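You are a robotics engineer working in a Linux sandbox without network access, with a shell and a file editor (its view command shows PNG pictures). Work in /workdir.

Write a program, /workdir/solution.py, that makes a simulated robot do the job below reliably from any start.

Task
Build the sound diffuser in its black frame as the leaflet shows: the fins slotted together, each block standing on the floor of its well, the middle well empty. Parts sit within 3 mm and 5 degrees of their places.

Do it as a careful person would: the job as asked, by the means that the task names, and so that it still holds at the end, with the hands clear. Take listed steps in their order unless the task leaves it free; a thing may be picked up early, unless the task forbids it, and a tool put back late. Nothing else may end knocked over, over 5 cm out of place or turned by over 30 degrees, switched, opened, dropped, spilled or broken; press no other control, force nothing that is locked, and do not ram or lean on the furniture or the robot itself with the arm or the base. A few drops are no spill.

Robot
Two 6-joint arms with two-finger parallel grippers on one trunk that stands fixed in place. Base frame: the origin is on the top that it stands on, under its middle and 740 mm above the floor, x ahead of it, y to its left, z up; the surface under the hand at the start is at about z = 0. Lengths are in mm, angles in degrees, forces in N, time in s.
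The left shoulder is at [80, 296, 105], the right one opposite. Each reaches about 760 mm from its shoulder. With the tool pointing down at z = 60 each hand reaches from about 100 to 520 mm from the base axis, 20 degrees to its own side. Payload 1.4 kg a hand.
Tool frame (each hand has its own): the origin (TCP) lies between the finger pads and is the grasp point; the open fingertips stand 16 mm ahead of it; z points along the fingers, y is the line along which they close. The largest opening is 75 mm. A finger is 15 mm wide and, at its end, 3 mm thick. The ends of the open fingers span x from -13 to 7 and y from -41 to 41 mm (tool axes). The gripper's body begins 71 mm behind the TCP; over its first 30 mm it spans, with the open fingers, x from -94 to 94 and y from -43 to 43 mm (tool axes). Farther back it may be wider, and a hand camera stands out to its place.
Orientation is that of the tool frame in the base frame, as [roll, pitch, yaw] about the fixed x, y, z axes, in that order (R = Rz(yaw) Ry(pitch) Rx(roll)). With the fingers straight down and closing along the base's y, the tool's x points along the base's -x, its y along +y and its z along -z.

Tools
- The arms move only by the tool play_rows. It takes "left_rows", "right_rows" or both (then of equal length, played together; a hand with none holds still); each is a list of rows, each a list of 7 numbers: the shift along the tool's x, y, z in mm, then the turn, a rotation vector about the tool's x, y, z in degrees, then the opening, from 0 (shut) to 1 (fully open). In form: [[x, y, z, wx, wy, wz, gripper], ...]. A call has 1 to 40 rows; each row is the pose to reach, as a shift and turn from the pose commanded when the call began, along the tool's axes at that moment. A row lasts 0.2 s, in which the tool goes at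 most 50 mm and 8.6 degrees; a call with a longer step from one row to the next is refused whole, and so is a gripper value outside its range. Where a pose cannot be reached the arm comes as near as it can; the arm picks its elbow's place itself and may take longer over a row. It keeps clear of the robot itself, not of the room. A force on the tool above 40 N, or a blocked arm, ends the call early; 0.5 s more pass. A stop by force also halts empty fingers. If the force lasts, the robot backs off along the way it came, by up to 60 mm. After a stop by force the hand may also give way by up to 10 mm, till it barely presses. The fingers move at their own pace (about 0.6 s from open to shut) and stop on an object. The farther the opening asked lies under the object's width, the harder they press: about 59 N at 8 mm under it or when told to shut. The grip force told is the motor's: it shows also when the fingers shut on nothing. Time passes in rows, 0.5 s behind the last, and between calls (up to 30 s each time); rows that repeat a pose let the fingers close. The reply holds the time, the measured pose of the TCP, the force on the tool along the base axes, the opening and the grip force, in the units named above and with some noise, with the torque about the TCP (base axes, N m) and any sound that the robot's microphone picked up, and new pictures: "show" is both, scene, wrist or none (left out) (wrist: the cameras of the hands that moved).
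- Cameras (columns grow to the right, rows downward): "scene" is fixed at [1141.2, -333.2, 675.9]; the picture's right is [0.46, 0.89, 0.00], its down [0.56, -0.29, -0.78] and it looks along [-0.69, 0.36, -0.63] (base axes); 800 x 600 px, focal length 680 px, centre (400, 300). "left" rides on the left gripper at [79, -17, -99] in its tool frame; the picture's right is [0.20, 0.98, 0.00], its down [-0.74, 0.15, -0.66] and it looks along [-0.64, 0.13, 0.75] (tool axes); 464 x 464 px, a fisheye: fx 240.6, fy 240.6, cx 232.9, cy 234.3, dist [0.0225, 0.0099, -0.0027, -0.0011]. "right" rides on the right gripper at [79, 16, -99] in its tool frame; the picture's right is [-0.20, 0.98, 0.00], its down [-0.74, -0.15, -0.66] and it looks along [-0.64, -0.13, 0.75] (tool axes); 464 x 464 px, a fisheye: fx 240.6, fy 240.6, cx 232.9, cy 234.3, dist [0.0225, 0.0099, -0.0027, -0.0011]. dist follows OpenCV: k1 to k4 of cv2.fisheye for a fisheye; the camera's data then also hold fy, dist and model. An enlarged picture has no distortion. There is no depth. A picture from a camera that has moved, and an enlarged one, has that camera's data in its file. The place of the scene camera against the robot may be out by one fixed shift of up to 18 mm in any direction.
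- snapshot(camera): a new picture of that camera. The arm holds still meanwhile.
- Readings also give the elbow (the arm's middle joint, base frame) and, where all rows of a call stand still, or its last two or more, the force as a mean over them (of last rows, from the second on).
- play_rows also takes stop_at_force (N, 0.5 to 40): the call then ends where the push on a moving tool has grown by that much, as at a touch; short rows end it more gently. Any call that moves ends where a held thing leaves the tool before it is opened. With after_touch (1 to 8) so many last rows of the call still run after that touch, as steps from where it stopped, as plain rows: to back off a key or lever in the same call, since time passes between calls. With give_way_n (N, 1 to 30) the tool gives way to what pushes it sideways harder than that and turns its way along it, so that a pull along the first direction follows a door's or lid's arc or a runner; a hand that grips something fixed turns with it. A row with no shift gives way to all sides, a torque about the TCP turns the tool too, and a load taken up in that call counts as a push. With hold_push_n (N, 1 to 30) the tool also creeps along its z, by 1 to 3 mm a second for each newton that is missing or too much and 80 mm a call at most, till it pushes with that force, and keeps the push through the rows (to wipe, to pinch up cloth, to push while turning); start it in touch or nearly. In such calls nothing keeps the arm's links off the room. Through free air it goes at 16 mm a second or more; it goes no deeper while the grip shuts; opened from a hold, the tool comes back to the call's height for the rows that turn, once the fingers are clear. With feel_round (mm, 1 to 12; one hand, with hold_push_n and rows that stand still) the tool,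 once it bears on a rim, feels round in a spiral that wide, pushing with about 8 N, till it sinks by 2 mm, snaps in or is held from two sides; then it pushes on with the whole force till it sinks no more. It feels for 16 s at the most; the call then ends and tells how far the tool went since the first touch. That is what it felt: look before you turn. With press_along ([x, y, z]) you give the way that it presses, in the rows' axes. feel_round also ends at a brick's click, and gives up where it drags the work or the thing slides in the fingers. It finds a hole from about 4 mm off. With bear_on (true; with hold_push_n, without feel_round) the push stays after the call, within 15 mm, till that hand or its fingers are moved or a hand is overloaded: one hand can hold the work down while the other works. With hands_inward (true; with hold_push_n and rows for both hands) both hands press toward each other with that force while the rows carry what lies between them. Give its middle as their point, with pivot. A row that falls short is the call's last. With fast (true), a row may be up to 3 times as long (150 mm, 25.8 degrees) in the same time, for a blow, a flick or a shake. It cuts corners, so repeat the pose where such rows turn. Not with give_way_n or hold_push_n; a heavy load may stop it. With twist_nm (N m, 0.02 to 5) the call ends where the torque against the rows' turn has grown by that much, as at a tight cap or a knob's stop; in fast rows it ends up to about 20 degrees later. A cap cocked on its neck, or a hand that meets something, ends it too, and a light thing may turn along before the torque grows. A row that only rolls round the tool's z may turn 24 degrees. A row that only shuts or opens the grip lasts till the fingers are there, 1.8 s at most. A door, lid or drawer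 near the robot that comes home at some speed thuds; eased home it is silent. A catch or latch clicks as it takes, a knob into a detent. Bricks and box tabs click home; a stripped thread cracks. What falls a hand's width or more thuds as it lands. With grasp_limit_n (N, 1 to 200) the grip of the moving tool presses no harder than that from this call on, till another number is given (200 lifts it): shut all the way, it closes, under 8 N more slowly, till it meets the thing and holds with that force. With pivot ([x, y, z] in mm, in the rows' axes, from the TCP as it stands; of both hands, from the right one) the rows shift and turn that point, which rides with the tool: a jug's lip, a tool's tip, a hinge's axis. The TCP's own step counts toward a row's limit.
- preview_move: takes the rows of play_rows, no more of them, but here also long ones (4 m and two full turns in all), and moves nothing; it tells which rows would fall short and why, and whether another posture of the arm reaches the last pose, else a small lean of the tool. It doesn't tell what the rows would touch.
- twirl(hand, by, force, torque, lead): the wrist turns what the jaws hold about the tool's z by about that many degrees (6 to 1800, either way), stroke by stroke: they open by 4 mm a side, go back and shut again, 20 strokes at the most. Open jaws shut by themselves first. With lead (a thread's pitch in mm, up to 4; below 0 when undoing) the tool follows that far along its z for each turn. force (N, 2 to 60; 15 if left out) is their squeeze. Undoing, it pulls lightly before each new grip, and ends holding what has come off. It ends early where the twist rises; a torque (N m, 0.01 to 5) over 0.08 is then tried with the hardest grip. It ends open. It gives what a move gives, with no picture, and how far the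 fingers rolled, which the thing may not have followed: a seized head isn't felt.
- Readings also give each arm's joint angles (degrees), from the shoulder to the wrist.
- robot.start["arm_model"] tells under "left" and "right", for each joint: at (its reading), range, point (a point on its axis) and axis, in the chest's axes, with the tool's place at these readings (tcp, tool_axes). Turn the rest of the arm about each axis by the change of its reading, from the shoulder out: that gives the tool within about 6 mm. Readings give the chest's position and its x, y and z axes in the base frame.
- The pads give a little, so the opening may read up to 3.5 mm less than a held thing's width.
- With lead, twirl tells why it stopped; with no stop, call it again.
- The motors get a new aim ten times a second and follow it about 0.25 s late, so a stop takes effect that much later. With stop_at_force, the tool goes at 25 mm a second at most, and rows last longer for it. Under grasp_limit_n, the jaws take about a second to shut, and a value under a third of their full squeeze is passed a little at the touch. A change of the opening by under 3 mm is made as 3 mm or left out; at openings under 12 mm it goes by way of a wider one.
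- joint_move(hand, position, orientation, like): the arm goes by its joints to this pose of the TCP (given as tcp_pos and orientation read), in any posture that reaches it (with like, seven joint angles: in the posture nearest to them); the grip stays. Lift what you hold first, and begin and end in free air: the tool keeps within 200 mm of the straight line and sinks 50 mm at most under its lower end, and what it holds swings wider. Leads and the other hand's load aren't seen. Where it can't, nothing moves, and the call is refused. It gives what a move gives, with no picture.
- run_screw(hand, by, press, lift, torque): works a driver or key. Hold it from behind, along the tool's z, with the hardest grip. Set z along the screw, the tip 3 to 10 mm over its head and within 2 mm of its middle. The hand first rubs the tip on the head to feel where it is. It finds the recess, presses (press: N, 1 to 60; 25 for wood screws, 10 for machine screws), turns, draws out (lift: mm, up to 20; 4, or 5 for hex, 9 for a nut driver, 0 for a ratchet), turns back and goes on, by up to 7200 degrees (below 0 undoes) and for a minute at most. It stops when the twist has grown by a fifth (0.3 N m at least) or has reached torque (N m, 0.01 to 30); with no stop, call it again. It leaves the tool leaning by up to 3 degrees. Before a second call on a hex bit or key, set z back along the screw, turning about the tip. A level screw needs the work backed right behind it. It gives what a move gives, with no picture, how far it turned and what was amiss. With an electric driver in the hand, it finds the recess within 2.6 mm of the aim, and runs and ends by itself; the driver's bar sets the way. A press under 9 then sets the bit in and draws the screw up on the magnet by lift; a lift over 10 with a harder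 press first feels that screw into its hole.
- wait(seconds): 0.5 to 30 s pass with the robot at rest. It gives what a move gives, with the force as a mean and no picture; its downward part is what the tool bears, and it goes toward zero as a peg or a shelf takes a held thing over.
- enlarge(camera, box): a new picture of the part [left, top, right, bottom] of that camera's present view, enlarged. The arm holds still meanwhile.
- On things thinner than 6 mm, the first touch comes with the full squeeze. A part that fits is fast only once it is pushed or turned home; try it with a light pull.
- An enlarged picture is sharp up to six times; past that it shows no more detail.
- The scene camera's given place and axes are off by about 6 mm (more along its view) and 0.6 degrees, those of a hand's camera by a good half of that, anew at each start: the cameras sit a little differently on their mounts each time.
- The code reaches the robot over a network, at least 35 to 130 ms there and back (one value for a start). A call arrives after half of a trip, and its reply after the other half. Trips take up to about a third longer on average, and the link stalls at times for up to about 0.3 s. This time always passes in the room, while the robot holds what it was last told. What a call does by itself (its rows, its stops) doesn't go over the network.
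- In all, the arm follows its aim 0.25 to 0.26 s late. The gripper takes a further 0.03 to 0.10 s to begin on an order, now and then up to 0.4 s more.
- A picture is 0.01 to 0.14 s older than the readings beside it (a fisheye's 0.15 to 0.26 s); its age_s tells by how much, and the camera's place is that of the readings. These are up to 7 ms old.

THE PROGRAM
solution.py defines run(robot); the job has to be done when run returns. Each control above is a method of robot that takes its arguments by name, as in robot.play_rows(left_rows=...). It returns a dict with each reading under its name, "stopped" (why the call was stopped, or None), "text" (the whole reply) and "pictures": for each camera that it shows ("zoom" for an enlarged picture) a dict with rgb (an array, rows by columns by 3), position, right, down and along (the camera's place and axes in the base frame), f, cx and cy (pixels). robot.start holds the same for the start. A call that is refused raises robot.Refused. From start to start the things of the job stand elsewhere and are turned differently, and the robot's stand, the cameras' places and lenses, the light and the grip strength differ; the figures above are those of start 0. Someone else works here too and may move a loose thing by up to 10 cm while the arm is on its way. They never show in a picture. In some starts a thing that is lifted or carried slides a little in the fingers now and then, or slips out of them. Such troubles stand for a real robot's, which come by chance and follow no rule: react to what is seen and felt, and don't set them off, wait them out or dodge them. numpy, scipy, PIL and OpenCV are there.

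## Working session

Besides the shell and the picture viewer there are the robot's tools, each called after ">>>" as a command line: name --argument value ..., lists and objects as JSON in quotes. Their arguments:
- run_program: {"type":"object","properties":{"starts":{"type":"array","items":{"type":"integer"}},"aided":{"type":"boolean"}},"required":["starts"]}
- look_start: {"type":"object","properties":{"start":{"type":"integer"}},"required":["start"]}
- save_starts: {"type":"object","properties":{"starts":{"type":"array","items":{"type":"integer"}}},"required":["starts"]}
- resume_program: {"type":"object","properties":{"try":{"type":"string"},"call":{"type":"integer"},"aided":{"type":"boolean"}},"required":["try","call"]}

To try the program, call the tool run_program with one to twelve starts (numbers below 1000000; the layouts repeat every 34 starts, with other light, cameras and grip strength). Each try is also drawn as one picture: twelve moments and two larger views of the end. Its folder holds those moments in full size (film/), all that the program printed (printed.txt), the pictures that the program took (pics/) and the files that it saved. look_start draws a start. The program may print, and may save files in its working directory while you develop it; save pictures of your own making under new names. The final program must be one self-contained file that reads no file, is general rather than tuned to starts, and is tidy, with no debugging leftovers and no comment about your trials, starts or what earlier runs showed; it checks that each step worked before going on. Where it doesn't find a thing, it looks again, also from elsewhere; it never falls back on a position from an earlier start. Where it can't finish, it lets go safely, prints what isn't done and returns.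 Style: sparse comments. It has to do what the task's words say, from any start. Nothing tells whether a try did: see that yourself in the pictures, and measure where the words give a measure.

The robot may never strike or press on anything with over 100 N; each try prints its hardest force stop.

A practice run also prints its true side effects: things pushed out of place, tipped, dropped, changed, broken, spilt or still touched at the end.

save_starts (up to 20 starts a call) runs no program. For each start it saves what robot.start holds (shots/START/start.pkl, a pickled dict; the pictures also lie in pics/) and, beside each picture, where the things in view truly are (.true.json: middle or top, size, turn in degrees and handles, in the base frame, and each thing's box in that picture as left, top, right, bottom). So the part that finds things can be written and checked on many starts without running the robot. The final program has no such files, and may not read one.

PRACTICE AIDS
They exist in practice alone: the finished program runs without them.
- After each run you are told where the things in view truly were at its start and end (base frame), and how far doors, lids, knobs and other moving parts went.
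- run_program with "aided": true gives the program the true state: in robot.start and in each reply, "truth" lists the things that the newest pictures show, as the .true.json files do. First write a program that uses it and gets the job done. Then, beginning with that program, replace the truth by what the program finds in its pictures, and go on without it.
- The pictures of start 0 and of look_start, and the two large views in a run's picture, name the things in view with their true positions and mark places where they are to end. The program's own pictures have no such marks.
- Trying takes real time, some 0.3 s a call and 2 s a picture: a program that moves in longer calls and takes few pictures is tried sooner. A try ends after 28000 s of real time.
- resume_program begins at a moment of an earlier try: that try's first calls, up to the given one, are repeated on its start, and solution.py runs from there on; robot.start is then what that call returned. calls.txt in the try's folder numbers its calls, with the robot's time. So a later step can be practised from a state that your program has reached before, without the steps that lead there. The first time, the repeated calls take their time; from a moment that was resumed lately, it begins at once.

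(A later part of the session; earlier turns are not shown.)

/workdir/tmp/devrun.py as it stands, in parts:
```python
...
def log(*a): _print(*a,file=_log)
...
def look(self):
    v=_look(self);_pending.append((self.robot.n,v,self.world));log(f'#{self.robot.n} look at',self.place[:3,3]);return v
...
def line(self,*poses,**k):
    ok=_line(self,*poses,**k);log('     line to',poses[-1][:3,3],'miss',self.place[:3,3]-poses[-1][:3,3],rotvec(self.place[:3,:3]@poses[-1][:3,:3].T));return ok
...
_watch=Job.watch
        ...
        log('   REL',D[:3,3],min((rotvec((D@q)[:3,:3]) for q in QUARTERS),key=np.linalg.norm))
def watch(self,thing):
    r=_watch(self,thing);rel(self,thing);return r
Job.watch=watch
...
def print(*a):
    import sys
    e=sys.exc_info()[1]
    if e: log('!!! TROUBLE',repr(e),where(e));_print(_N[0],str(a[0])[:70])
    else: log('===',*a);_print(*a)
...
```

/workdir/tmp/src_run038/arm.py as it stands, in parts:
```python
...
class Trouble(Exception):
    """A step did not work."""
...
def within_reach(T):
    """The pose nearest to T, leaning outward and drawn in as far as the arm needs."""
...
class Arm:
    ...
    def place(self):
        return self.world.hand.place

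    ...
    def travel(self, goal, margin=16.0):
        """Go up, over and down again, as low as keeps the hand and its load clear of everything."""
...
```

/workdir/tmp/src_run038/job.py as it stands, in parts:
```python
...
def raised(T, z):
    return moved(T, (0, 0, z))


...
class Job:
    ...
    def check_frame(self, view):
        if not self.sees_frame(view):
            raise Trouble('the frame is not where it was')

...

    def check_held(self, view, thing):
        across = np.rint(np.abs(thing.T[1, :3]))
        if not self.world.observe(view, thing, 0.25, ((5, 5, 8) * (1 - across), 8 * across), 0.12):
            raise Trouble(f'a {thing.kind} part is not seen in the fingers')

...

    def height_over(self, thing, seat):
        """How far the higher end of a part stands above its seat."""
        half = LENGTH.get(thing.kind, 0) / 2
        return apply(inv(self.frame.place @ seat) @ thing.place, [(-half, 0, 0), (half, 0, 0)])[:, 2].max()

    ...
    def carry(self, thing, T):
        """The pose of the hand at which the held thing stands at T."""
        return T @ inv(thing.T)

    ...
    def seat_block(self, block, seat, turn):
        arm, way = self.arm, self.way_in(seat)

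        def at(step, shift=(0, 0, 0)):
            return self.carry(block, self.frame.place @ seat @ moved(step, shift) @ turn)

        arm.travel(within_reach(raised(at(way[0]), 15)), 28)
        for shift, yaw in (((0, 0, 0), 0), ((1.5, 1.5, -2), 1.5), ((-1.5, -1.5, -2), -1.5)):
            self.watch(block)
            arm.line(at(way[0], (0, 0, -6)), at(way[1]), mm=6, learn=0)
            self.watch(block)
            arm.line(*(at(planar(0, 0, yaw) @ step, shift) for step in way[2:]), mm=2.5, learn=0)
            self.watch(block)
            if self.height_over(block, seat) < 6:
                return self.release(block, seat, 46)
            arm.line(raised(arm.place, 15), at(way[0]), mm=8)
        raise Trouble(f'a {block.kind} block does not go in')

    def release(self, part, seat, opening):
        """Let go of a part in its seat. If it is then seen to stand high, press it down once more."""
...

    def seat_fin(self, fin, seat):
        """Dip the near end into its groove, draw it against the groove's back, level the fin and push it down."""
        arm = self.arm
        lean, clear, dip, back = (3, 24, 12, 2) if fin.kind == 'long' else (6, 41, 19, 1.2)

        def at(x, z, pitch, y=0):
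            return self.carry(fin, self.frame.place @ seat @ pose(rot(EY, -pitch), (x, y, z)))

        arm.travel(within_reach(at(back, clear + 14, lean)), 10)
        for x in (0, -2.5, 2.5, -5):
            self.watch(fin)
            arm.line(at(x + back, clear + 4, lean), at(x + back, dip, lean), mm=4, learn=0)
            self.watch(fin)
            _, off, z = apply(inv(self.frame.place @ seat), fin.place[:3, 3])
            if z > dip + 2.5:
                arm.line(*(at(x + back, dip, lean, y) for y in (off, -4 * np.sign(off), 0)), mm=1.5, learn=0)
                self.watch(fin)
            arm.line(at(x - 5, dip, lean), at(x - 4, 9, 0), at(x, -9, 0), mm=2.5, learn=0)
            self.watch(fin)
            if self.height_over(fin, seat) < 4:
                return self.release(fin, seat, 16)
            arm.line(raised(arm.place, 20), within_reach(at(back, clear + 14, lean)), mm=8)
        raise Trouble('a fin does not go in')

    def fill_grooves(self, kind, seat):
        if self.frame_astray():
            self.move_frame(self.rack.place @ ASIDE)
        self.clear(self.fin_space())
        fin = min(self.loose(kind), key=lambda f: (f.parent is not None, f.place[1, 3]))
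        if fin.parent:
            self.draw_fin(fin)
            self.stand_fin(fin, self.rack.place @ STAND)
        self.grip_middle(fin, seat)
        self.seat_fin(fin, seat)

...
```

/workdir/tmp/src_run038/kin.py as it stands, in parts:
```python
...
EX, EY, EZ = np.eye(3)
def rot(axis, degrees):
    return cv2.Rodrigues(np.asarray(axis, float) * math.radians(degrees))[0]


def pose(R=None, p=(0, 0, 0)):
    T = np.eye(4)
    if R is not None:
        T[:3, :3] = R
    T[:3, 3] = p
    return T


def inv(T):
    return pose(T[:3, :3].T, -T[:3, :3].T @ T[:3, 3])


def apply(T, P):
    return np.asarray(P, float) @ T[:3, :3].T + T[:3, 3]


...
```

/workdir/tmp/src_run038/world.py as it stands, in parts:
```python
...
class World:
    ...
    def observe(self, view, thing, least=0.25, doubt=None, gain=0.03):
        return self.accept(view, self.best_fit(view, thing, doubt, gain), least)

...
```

```bash
cd /workdir && cat > tmp/finlog.py <<'E'
import sys,re,glob
for f in sorted(glob.glob(f'/workdir/runs/{sys.argv[1]}_start*/log.txt')):
    L=open(f).read().split('=== fill_')
    out=[]
    for part in L:
        if not part.startswith('grooves'): continue
        rel=[[float(x) for x in re.findall(r'-?\d+\.?\d*',l)] for l in part.split('\n') if 'REL near' in l]
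        out.append(part[8]+str(len(rel))+('!' if '!!!' in part else ''))
    print(f.split('/')[-2],' '.join(out),'|',' '.join(p[5]+str(p.count('REL'))+('!' if '!!!' in p else '') for p in L if p.startswith('well')))
E
python tmp/finlog.py 038; for r in 122 125 126; do echo "--- $r"; grep "=== fill_gr\|REL\|!!!" runs/038_start$r/log.txt | grep -B17 -A8 "!!! TROUBLE Trouble('a fin" | cut -c1-90 | sed 's/  */ /g'; done
```

```text
038_start121 l3 l4 s3 s3 s4 s3 | m3 m3 m3 m3 b3 b3 b3 p3 p3 p3 w3 w3 w3 w3
038_start122 l3 l3 s3 s3 s4 s16! s3 | m3 m3 m3 m3 b3 b3 b3 p3 p3 p3 w3 w3 w3 w3
038_start124 l3 l3 s3 s4 s3 s3 | m3 m3 m0! m3 m3 b3 b3 b3 p3 p3 p3 w3 w3 w3 w3
038_start125 l4 l12! l3 s3 s3 s3 s3 | m3 m3 m3 m3 b3 b6 b9 p3 p3 p3 w9! w9! w9! w9 w3 w3 w3
038_start126 l3 l3 s7 s3 s16! s4 s3 | m6 m3 m3 m3 b3 b3 b3 p3 p3 p3 w9 w3 w3 w3
038_start127 l3 l3 s6 s3 s3 s3 | m3 m3 m3 m3 b3 b3 b3 p3 p3 p3 w3 w3 w3 w3
038_start128 l3 l3 s3 s7 s4 s3 | m3 m3 m3 m3 b3 b3 b3 p3 p3 p3 w3 w3 w3 w3
038_start129 l3 l3 s3 s3 s3 s3 | m3 m3 m3 m3 b3 b3 b3 p3 p3 p3 w3 w3 w3 w3
038_start130 l3 l3 s3 s3 s3 s3 | m0! m3 m3 m3 m3 b3 b3 b3 p3 p3 p3 w3 w3 w3 w3
038_start131 l3 l3 s3 s3 s3 s3 | m3 m3 m3 m3 b3 b3 b0! b3 p3 p3 p3 w3 w3 w3 w3!
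038_start132 l4 l3 s3 s3 s3 s3 | m0! m3 m3 m3 m3 b3 b3 b3 p3 p3 p3 w3 w3 w9 w3
038_start134 l3 l3 s12 s3 s8 s3 | m3 m3 m3 m3 b3 b3 b6 p3 p3 p3 w9! w9! w3 w3 w3 w3
--- 122
=== fill_grooves short [-61.5 0. 18. ]
 REL near [ 0.53 -1.24 46.74] far [-0.24 -1.65 60.74] roll -0.22
 REL near [ 0.01 -1.53 18.33] far [-0.64 -1.82 31.2 ] roll -0.62
 REL near [-0.12 -1.69 18.87] far [-0.75 -1.78 31.54] roll -0.8
 REL near [-0.32 -2.32 18.25] far [-0.33 -2.73 19.77] roll -1.8
 REL near [ 2.27 0.09 47.74] far [ 1.55 0.86 61.25] roll -0.09
 REL near [-0.03 -1.56 18.91] far [-0.76 -1.13 32.56] roll -0.32
 REL near [-0.33 -1.76 19.28] far [-1.08 -1.22 33.09] roll -0.64
 REL near [-0.82 -2.36 19.12] far [-0.84 -2.53 21.15] roll -2.01
 REL near [ 1.93 0.34 47.37] far [ 1.24 0.85 60.67] roll -0.05
 REL near [ 3.59 -1.85 30.95] far [ 2.75 -3.25 45.46] roll -1.26
 REL near [ 3.57 -2.99 31.3 ] far [ 2.73 -3.25 45.96] roll -2.05
 REL near [ 2.01 -3.39 34.64] far [ 1.98 -4.47 37.23] roll -3.41
 REL near [ 3.78 0.21 47.9 ] far [ 3.02 1.03 61.81] roll -0.23
 REL near [-4.24 -0.16 19.48] far [-4.93 -0.18 32.81] roll -0.01
 REL near [-4.49 -0.12 19.57] far [-5.23 -0.21 33.3 ] roll -0.53
 REL near [-5.24 -0.17 19.38] far [-5.24 -0.46 20.43] roll -1.38
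!!! TROUBLE Trouble('a fin does not go in') finish:1621 work:1595 g:1731 fill_grooves:1557
=== fill_grooves short [-61.5 0. 18. ]
 REL near [ 2.07 -2.1 47.14] far [ 1.38 -1.85 60.45] roll -0.4
 REL near [ 2.15 0.15 13.49] far [ 1.4 1.39 27.33] roll 0.04
 REL near [-0.54 0.05 0.97] far [-0.54 -0.08 1.25] roll -0.21
 REL [ 4.14 0.6 69.93] [0.07 0.9 0.17]
 REL [ 2.71 -0.81 38.68] [ 6.69 0.89 -0.19]
 REL [ 1.6 -0.76 -0.76] [ 0.34 -0.15 -0.39]
 REL [-1.17 -3.3 69.03] [0.42 1.28 0.71]
--- 125
 REL near [ 3.05 -1.77 31.38] far [ 2.8 -1.63 41.71] roll 0.33
 REL near [3.23 0.38 9.57] far [ 2.89 0.18 21.54] roll 0.59
 REL near [2.26 0.05 8.2 ] far [ 2.03 -0.37 18.09] roll -0.03
 REL near [-0.28 0.36 -0.24] far [-0.29 0.01 0.74] roll 0.06
=== fill_grooves long [ 0. -20.5 18. ]
 REL near [ 4.07 0.75 31.06] far [ 3.74 1.34 42.88] roll 0.29
 REL near [4.77 0.49 7.55] far [ 4.38 0.81 20.23] roll 0.32
 REL near [4.08 0.65 5.26] far [ 3.95 0.78 12.41] roll 0.19
 REL near [ 0.38 -0.85 32.31] far [ 0.17 -2.16 41.64] roll 0.06
 REL near [-0.31 0.47 4.85] far [-0.56 0.61 15.03] roll -0.27
 REL near [-0.94 0.5 5.93] far [-1.01 1.5 10.97] roll 0.25
 REL near [ 2.85 0.36 33.44] far [ 2.54 -0.2 44.86] roll 0.2
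 REL near [ 4.63 -0.83 5.92] far [ 4.33 -0.37 17.24] roll -0.01
 REL near [ 3.86 -0.5 5.93] far [ 3.8 0.32 10.8 ] roll 0.3
 REL near [ 2.42 -1.36 30.73] far [ 2.07 -2.2 42.74] roll 0.23
 REL near [-0.8 0.62 7.5 ] far [-1.14 0.51 19.47] roll -0.09
 REL near [-0.74 0.66 4.73] far [-0.85 0.99 11.64] roll 0.32
!!! TROUBLE Trouble('a fin does not go in') finish:1621 work:1595 g:1731 fill_grooves:1557
=== fill_grooves long [ 0. -20.5 18. ]
 REL near [ 3.51 0.1 31.21] far [ 3.26 0.96 41.56] roll 0.41
 REL near [ 2.84 -0.43 6.93] far [ 2.54 -1.36 18.03] roll 0.14
 REL near [-0.41 0.05 -0.37] far [-0.41 0.32 0.68] roll 0.16
=== fill_grooves short [61.5 0. 18. ]
 REL near [-2.47 -1.55 48.48] far [-3.22 -2.51 62.25] roll -0.12
 REL near [ 0.48 -0. 9.04] far [-0.2 -0.29 22.21] roll -0.07
 REL near [-0.99 -0.33 0.04] far [-0.99 -0.57 0.34] roll -0.17
--- 126
=== fill_grooves short [-20.5 0. 18. ]
 REL near [-0.67 2.97 48.42] far [-1.33 2.55 61.45] roll 0.25
 REL near [ 2.6 -2.24 29.33] far [ 1.75 -1.87 44.07] roll -1.43
 REL near [ 2.24 -2.7 29.84] far [ 1.37 -1.97 44.72] roll -1.87
 REL near [ 0.36 -3.27 17. ] far [ 0.34 -3.98 18.46] roll -2.26
 REL near [ 2.65 -1.17 48.36] far [ 2.01 -0.53 61.11] roll -0.45
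 REL near [-0.29 -2.44 18.32] far [-0.97 -1.94 31.55] roll -0.4
 REL near [-0.45 -2.44 18.48] far [-1.18 -1.62 32.1 ] roll -0.73
 REL near [-1.08 -2.95 18.41] far [-1.09 -2.47 19.9 ] roll -2.06
 REL near [ 1.46 -0.72 48.34] far [ 0.79 0.26 61.39] roll -0.2
 REL near [ 3.59 -2.06 30.27] far [ 2.75 -2.51 44.96] roll -1.32
 REL near [ 3.95 -2.74 30.55] far [ 3.13 -2.67 45. ] roll -1.75
 REL near [ 2.34 -3.31 34.05] far [ 2.32 -4.01 35.95] roll -3.5
 REL near [ 3.68 -0.01 48.05] far [ 3. 0.59 61.18] roll -0.16
 REL near [-3.72 0.11 18.39] far [-4.42 0.25 31.71] roll 0.08
 REL near [-4.13 0.03 18.73] far [-4.84 0.12 32.25] roll -0.44
 REL near [-5.88 -0.07 18.59] far [-5.88 -0.37 19. ] roll -1.06
!!! TROUBLE Trouble('a fin does not go in') finish:1621 work:1595 g:1731 fill_grooves:1557
=== fill_grooves short [-20.5 0. 18. ]
 REL near [ 1.05 -1.03 46.85] far [ 0.38 -1.39 59.87] roll 0.05
 REL near [ 2.15 -0.02 15.73] far [ 1.41 0.81 29.52] roll -0.28
 REL near [ 2.65 0.01 14.2 ] far [ 1.84 0.5 28.52] roll -0.2
 REL near [-0.7 -0.06 1.41] far [-0.7 -0.02 1.78] roll -0.14
=== fill_grooves short [-61.5 0. 18. ]
 REL near [ 1.95 -2.8 49.18] far [ 1.21 -3.18 62.96] roll -0.3
 REL near [ 1.89 0.11 13.39] far [ 1.15 0.21 27.13] roll -0.01
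```

```bash
cd /workdir && grep -B24 "!!! TROUBLE Trouble('a fin" runs/038_start122/log.txt | grep -v "line to.*xx" | cut -c1-120 | sed 's/  */ /g' | grep -v "frame?"
```

```text
#191 look at [ 418.9 -212.63 78.55]
 fit frame q0.56 n1013 [0. 0.42 0.09] [0.04 0. 0.04]
 fit short q0.59 n69 [ 0.01 -0.06 0.14] [-0.11 0.02 0.01]
 fit short? q0.60 n70 [-0.11 -0.49 0.62] [-0.5 0.05 -0.05]
 REL near [-4.24 -0.16 19.48] far [-4.93 -0.18 32.81] roll -0.01
#192 t380 play_rows 11 F [-3.5 -1. 2.3] gap 2.9 55.4 
 line to [ 418.88 -211.99 71.32] miss [-0.5 -1.08 7.28] [ 0.12 -0.5 -0.05]
#193 look at [ 418.37 -213.07 78.6 ]
 fit frame q0.56 n1010 [-0.24 0.11 -0.11] [0.06 0.07 0.06]
 fit short q0.59 n69 [ 0.02 -0.06 0.12] [-0.12 0.01 0.05]
 fit short? q0.60 n70 [-0.09 -0.45 0.44] [-0.53 0.05 -0.01]
 REL near [-4.49 -0.12 19.57] far [-5.23 -0.21 33.3 ] roll -0.53
#194 t385 play_rows 17 F [ 2. 1.2 18.8] gap 2.9 54.9 
 line to [ 419.22 -209.6 43.8 ] miss [-0.54 -1.02 27.84] [ 0.29 -1.41 -0.24]
#195 look at [ 418.68 -210.63 71.63]
 fit frame q0.57 n1013 [ 0.06 -0.65 -1.19] [ 0.09 0.04 -0.12]
 fit short q0.64 n69 [-0.03 -0.1 0.17] [-0.11 0.12 0.08]
 fit short? q0.63 n71 [-0.17 -0.55 0.64] [-0.63 0.15 -0. ]
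 REL near [-5.24 -0.17 19.38] far [-5.24 -0.46 20.43] roll -1.38
#196 t388 play_rows 6 F [-3.1 -0.2 -3.4] gap 2.9 55.1 
 line to [ 419.76 -207.52 107.14] miss [0.31 1. 2.35] [ 0.05 -0.12 0.01]
!!! TROUBLE Trouble('a fin does not go in') finish:1621 work:1595 g:1731 fill_grooves:1557 seat_fin:1546
```

```bash
cd /workdir && python - <<'E'
import cv2,numpy as np
ims=[cv2.imread(f'runs/038_start122/v{n}.jpg')[150:700,150:750] for n in (191,195)]
cv2.imwrite('tmp/a.jpg',np.hstack([cv2.resize(i,None,fx=1.3,fy=1.3) for i in ims]))
E
```

```text
(no output)
```

View /workdir/tmp/a.jpg

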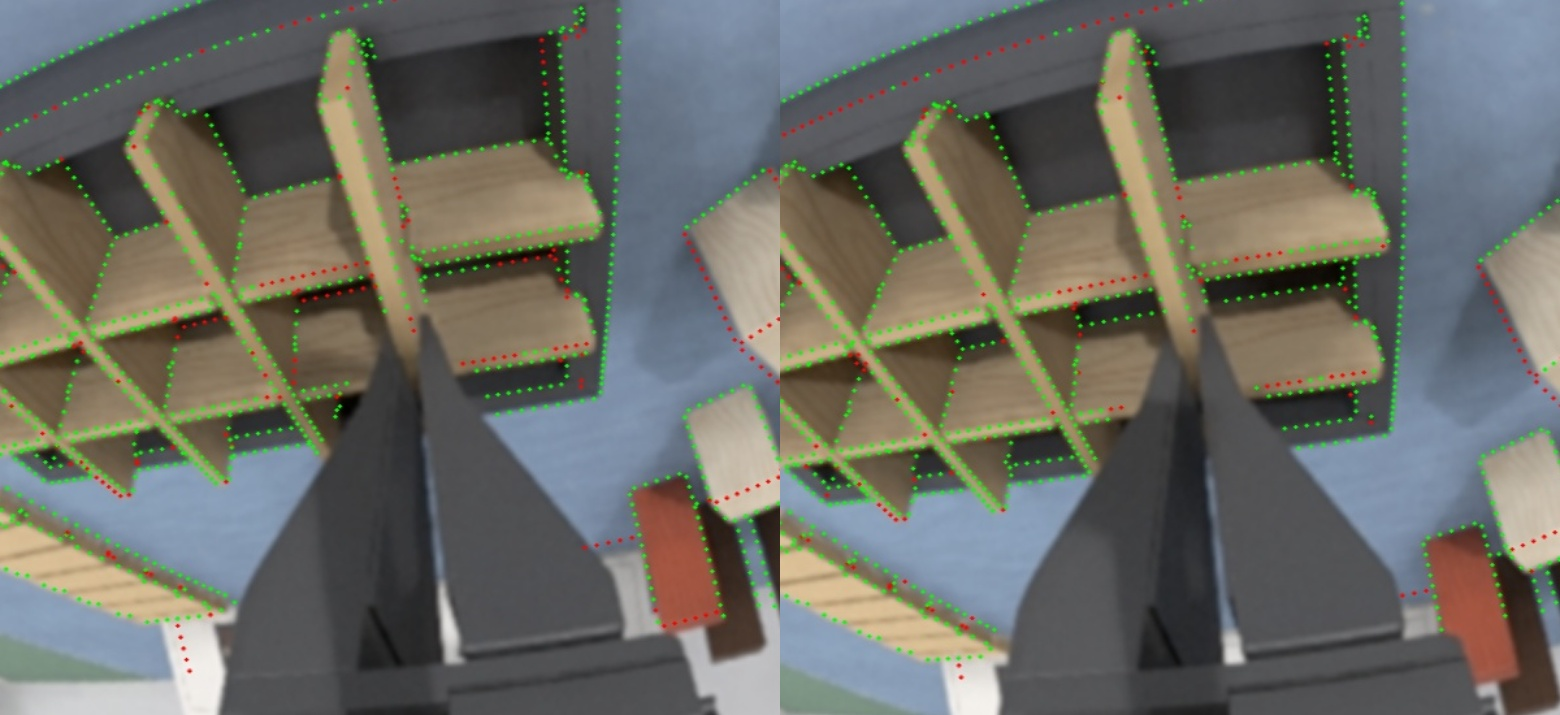

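```bash
cd /workdir && grep -B118 "!!! TROUBLE Trouble('a fin" runs/038_start125/log.txt | head -48| cut -c1-150 | sed 's/  */ /g' | grep -v "frame\|look at"
```

```text
 line to [637.77 85.79 38.4 ] miss [ 0.45 -0.75 3.57] [ 0.26 -0.23 -0.02]
#78 t163 play_rows 4 F [4.8 4.2 0.6] gap 23.9 0.2 
 crept miss [ 1.22 -0.32 2.01] [ 0.23 -0.22 -0.07] stretch 6.5
#79 t164 play_rows 1 F [-3.4 -0.8 1.1] gap 4.1 57.8 
#80 t169 play_rows 21 F [8.2 7.9 0.3] gap 2.9 58.3 
 line to [573.41 88.71 97.38] miss [ 2.43 -1.86 0.55] [-0.09 -0.12 0.1 ]
=== stand_fin ('long', array([683.85, 88.02, 66.64])) [ 474.56 -332.86 0. ]
#81 t174 play_rows 23 F [-0.2 0.4 3.6] gap 2.9 58.0 
#82 t176 play_rows 7 F [-0.1 0.1 3.9] gap 2.9 58.2 
 line to [ 368.48 -319.09 33.82] miss [2.54 0.32 2.11] [-0.04 -0.81 0.07]
#83 t178 play_rows 1 F [-0.1 -0.3 3.6] gap 13.0 0.1 
=== grip_middle ('long', array([ 477.6 , -332.44, 0. ])) [ 0. -20.5 18. ]
#84 t182 play_rows 18 F [-5.9 1.1 -1.1] gap 13.0 0.0 
 line to [ 473.62 -331.93 36.8 ] miss [-0.84 -0.67 0.46] [ 0.04 0.06 -0.14]
#85 t183 play_rows 1 F [-0.8 -0.1 -0.4] gap 2.9 58.0 
 seek long True 46 46 48 49 63 63 63 63 50 51 49 from [ 2.11 0. 37.89] to [ 1.22 0.14 36.85] [ -0.13 -170.03 0.46]
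#87 t185 play_rows 2 F [-0.4 0.5 -2.1] gap 2.9 57.9 
 line to [ 473.46 -332.59 67.86] miss [ 0.1 0.42 -0.21] [ 0.04 0.12 -0.18]
#88 t187 play_rows 6 F [3.3 0.4 0. ] gap 2.9 58.1 
 fit long q0.70 n141 [-0.22 0.09 0.24] [ 0.02 0.04 -0.02]
 fit long? q0.70 n143 [-0.26 0.1 0.35] [ 0.02 0.05 -0.03]
 REL near [ 4.07 0.75 31.06] far [ 3.74 1.34 42.88] roll 0.29
#90 t190 play_rows 7 F [0. 0.3 1.9] gap 2.9 58.2 
 line to [ 461.64 -223.36 66.02] miss [ 2.09 -0.08 1.05] [ 0.13 -0.47 0.19]
 fit long q0.72 n142 [-0.07 -0. 0.03] [-0.05 0.06 -0.03]
 fit long? q0.72 n143 [-0.13 0. 0.01] [-0.04 0.13 -0.04]
 REL near [4.77 0.49 7.55] far [ 4.38 0.81 20.23] roll 0.32
#92 t195 play_rows 14 F [-1.2 -0.7 10.4] gap 2.9 58.5 
 line to [ 461.38 -223.4 45.33] miss [ 2.67 0.54 16.75] [-0.06 -1.86 0.17]
 fit long q0.71 n141 [-0.02 -0.03 -0.31] [-0.16 -0.06 -0.4 ]
 fit long? q0.72 n141 [ 1.58 -0.26 0.14] [-0.5 -2.92 -0.02]
 REL near [4.08 0.65 5.26] far [ 3.95 0.78 12.41] roll 0.19
#94 t198 play_rows 5 F [7. 1. 1.2] gap 2.9 57.9 
 line to [ 461.3 -223.19 92.17] miss [-1.6 -0.91 0.81] [ 0.13 0.47 -0.28]
```

```bash
cd /workdir && python - <<'E'
import re,glob,numpy as np
D={'l':[],'s':[]}
for f in sorted(glob.glob('/workdir/runs/038_start*/log.txt')):
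    for part in open(f).read().split('=== fill_'):
        if not part.startswith('grooves'): continue
        rel=[[float(x) for x in re.findall(r'-?\d+\.?\d*',l)] for l in part.split('\n') if 'REL near' in l]
        D[part[8]].append(rel[1])
        if len(rel) in (4,6,7,8,12): print(f.split('/')[-2][4:],part[8],' | '.join(f'{r[0]:.1f} {r[1]:.1f} {r[2]:.0f}' for r in rel))
for k,v in D.items(): v=np.array(v);print(k,v.mean(0).round(1),v.std(0).round(1))
E
```

```text
start121 l 2.0 0.1 30 | 3.2 0.3 9 | 1.2 -0.2 7 | -0.4 -0.2 -0
start121 s 0.0 1.2 46 | 2.0 0.0 15 | 2.9 0.1 14 | -0.8 0.1 1
start122 s -0.8 1.2 46 | 1.5 0.2 16 | 2.0 0.4 13 | 0.0 -0.0 1
start124 s -1.8 0.1 50 | 0.2 -1.0 20 | 0.1 -0.2 18 | -0.7 0.2 1
start125 l 3.0 -1.8 31 | 3.2 0.4 10 | 2.3 0.1 8 | -0.3 0.4 -0
start125 l 4.1 0.8 31 | 4.8 0.5 8 | 4.1 0.7 5 | 0.4 -0.8 32 | -0.3 0.5 5 | -0.9 0.5 6 | 2.9 0.4 33 | 4.6 -0.8 6 | 3.9 -0.5 6 | 2.4 -1.4 31 | -0.8 0.6 8 | -0.7 0.7 5
start126 s -2.2 -1.2 48 | 2.6 -1.7 29 | 3.1 -2.5 29 | 4.5 -3.2 31 | 2.4 -0.5 48 | -0.4 -0.2 13 | -0.3 -0.1 -0
start126 s 1.1 -1.0 47 | 2.1 -0.0 16 | 2.6 0.0 14 | -0.7 -0.1 1
start127 s -2.2 -1.8 45 | 2.1 0.3 13 | 1.9 -0.3 15 | 3.4 0.8 47 | -0.4 -0.2 8 | -0.5 -0.1 -1
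start128 s 0.5 0.5 46 | 1.9 -1.9 30 | 2.3 -2.6 30 | 0.3 -2.8 33 | 3.3 1.5 47 | -0.1 0.4 12 | -1.0 0.0 1
start128 s -1.4 2.8 46 | 2.1 0.1 15 | 0.8 0.5 13 | -0.6 -0.0 1
start132 l 3.5 1.4 31 | 2.3 0.4 9 | 1.3 0.3 7 | -0.4 0.3 0
start134 s 1.6 1.2 48 | 0.6 -1.4 22 | 0.1 -1.3 20 | 0.0 -1.9 16 | 2.4 0.5 48 | -0.6 -2.0 16 | -0.5 -2.2 16 | -0.2 -2.5 15 | 2.5 -1.0 45 | 4.0 -0.4 15 | 2.7 -0.0 12 | 0.4 0.2 2
start134 s -0.0 -0.4 47 | 0.2 -2.1 18 | 0.1 -1.8 19 | -0.5 -2.2 18 | 2.5 0.5 46 | -1.1 -0.2 17 | -1.0 -0.1 17 | -0.7 -0.0 1
l [ 2.8  0.2  7.6  2.4  0.1 19.   0.1] [1.  0.3 0.9 1.  0.8 1.1 0.2]
s [ 1.6 -0.1 14.5  0.9  0.1 28.  -0.2] [0.8 0.7 4.4 0.8 0.8 4.7 0.4]
```

```bash
cd /workdir && for r in 124 130 131 132; do echo "--- $r"; grep -B5 "!!!" runs/038_start$r/log.txt | cut -c1-150 | sed 's/  */ /g'; grep "=== survey" runs/038_start$r/log.txt | cut -c1-150; done
```

```text
--- 124
=== fill_well maple [-41. 41. 18.]
#196 t402 play_rows 8 F [4.2 1.4 1.8] gap 57.9 0.0 
#197 look at [ 327.05 -173.29 93.4 ]
 fit maple q0.01 n73 [-1.03 -0.01 -0.49] [-0.01 -0.03 0.19]
 fit maple? q0.15 n70 [19.64 1.55 0.31] [ 0.05 -0. -16.36]
!!! TROUBLE Trouble('a maple part is not where it was') work:1595 g:1731 fill_well:1386 take_block:1291 check_part:1218
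=== survey missing [] not upright [] frame [495.88 -37.8 ]
=== survey missing [] not upright [] frame [ 476.26 -215.27]
--- 130
 line to [ 257.4 -193.59 77.42] miss [-2.13 -0.9 -0.11] [-0.05 0.09 0.07]
#185 t369 play_rows 15 F [-10.3 -1.9 -6.1] gap 35.2 53.3 
#186 look at [ 532.87 -221.02 142.7 ]
 fit frame q0.12 n772 [ 0.56 -2.61 -0.84] [ 0.31 -0.68 -0.77]
 fit frame? q0.26 n833 [22.2 -7.17 -0.4 ] [ 0.23 -0.48 -0.36]
!!! TROUBLE Trouble('the frame is not where it was') fill_well:1386 seat_block:1349 watch:1725 watch:1227 check_frame:1213
=== survey missing [] not upright [] frame [478.23 -23.76]
=== survey missing [] not upright [('maple', array([536.15, -52.4 , 215.1 ]))] frame [ 461.87 -206.24]
--- 131
 line to [254.84 -51.03 69.8 ] miss [-0.23 0.57 0.54] [ 0.26 -0.1 0.09]
#279 t570 play_rows 1 F [ 0.3 -0.3 1.6] gap 35.3 59.8 
#280 t571 play_rows 2 F [ 0.5 0.7 -2.1] gap 36.4 0.1 
 line to [254.44 -50.59 95.25] miss [-0.42 1.17 -0.76] [-0.02 0.19 0.13]
#281 t572 play_rows 26 F [-0.3 0.3 -0.1] gap 0.0 44.5 stopped in row 1 (right hand): the held thing left the tool; the commanded pose is now the mea
!!! TROUBLE Trouble('stopped in row 1 (right hand): the held thing left the tool; the commanded pose is now the measured one') fill_well:1386 seat_blo
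--
#417 t881 play_rows 5 F [3.3 0.8 0.5] gap 74.9 0.0 
 line to [ 456.22 -147.35 59.58] miss [-0.1 -1.07 0.29] [-0.43 -0.22 -0.02]
#418 look at [ 456.02 -148.52 59.77]
 fit frame q0.25 n440 [-7.51 1.17 2.52] [ 0.08 0.12 -0.34]
 fit frame? q0.61 n418 [ 32.86 -10.72 0.8 ] [-0.36 0.22 -0.57]
!!! TROUBLE Trouble('the frame is not where it was') finish:1621 work:1598 g:1731 push_home:1447 check_frame:1213
=== survey missing [] not upright [] frame [494.17 -25.4 ]
=== survey missing [] not upright [] frame [ 475.89 -215.52]
=== survey missing [] not upright [] frame [529.92 -49.74]
--- 132
=== fill_well maple [82. 0. 18.]
#163 t332 play_rows 12 F [2.5 1. 0.6] gap 58.0 0.1 
#164 look at [164.52 -88.34 96.53]
 fit maple q0.02 n81 [0.74 0.26 0.47] [ 0.03 -0.01 -0.03]
 fit maple? q0.04 n94 [ -2.33 -22.68 -0.97] [-0.01 -0.01 -0.44]
!!! TROUBLE Trouble('a maple part is not where it was') work:1595 g:1731 fill_well:1386 take_block:1291 check_part:1218
=== survey missing [] not upright [] frame [502.9  -56.09]
=== survey missing [] not upright [] frame [ 478.95 -211.85]
```

```bash
cd /workdir && python - <<'E'
s=open('src/job.py').read()
def rep(a,b,n=1):
    global s
    assert s.count(a)==n,(a,s.count(a))
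    s=s.replace(a,b)
def between(a,b,new):
    global s
    i=s.index(a);j=s.index(b,i);s=s[:i]+new+s[j:]
between("    def check_held(self","    def height_over",'''    def check_held(self, view, thing, slide=8):
        across = np.rint(np.abs(thing.T[1, :3]))
        if not self.world.observe(view, thing, 0.25, ((5, 5, slide) * (1 - across), 8 * across), 0.12):
            raise Trouble(f'a {thing.kind} part is not seen in the fingers')

    def watch(self, thing, slide=0):
        """See anew how the held part stands to the frame. How far it has slid down shows only while its foot is free."""
        view = self.arm.look()
        self.check_frame(view)
        self.check_held(view, thing, slide)

''')
rep('''            self.watch(block)
            arm.line(at(way[0], (0, 0, -6))''','''            self.watch(block, 8)
            arm.line(at(way[0], (0, 0, -6))''')
between("    def seat_fin(self","    def fill_grooves",'''    def seat_fin(self, fin, seat):
        """Dip the near end into its groove, draw it against the groove's back, level the fin and push it down."""
        arm = self.arm
        lean, clear, dip, entry, back, side = (3, 28, 12, 2, 2, 0) if fin.kind == 'long' else (6, 45, 19, -0.3, 1, 0.7)
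        aim = side * EY

        def at(x, z, pitch=lean):
            return self.carry(fin, self.frame.place @ seat @ pose(rot(EY, -pitch), aim + (x, 0, z)))

        arm.travel(within_reach(at(entry, clear + 10)), 10)
        for _ in range(3):
            self.watch(fin, 8)
            arm.line(at(entry, clear), at(back, dip), mm=4, learn=0)
            self.watch(fin)
            miss = apply(inv(self.frame.place @ seat), fin.place[:3, 3]) - back * EX
            arm.line(at(-5, dip), at(-5, 9, 0), at(-4, 1, 0), at(-1, -9, 0), mm=2.5, learn=0)
            self.watch(fin)
            if self.height_over(fin, seat) < 4:
                return self.release(fin, seat, 16)
            aim = aim - np.clip(miss, -2, 2) * (1, 1, 0)
            arm.line(raised(arm.place, 20), within_reach(at(entry, clear + 10)), mm=8)
        raise Trouble('a fin does not go in')

''')
open('src/job.py','w').write(s)
d=open('tmp/devrun.py').read()
d=d.replace("def watch(self,thing):\n    r=_watch(self,thing)","def watch(self,thing,*a):\n    r=_watch(self,thing,*a)")
open('tmp/devrun.py','w').write(d)
E
./build.sh tmp/devrun.py && python tmp/smoke.py && python tmp/mock.py 038_start121/state009.pkl; grep -h -A3 "=== release" runs/038_start*/log.txt >/dev/null; python - <<'E'
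import re,glob,numpy as np
Q=[]
for f in sorted(glob.glob('/workdir/runs/038_start*/log.txt')):
    for part in open(f).read().split('=== release')[1:]:
        part=part.split('=== saved')[0]
        m=re.findall(r'fit (long|short|maple|bamboo|padauk|walnut)(\??) q([\d.]+) n(\d+) \[(.*?)\]',part)
        fr=re.findall(r'fit frame\?? q([\d.]+)',part)
        if len(m)!=2: print(f,len(m),m)
        Q.append((m[0][0],float(m[0][2]),float(m[1][2]),int(m[0][3]),float(m[1][4].split()[2]),float(fr[0])))
for k in ('long','short','maple','bamboo','padauk','walnut'):
    v=np.array([q[1:] for q in Q if q[0]==k]);print(k,len(v),'q',v[:,0].min(),np.median(v[:,0]),'gain max',(v[:,1]-v[:,0]).max().round(2),'n min',v[:,2].min(),'dz',v[:,3].min(),v[:,3].max(),'frame q',v[:,4].min())
E
```

```text
smoke ok
038_start121/state009.pkl ok 253 638 cpu 16 [ 1. 13.]
long 24 q 0.66 0.695 gain max 0.01 n min 148.0 dz 0.46 1.16 frame q 0.56
short 48 q 0.45 0.58 gain max 0.01 n min 79.0 dz -0.11 2.94 frame q 0.47
maple 48 q 0.66 0.775 gain max 0.03 n min 49.0 dz -1.14 0.76 frame q 0.53
bamboo 36 q 0.5 0.685 gain max 0.02 n min 54.0 dz -1.44 0.31 frame q 0.53
padauk 36 q 0.56 0.71 gain max 0.02 n min 52.0 dz -1.33 0.51 frame q 0.56
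walnut 48 q 0.54 0.62 gain max 0.01 n min 61.0 dz -0.83 0.76 frame q 0.47
```

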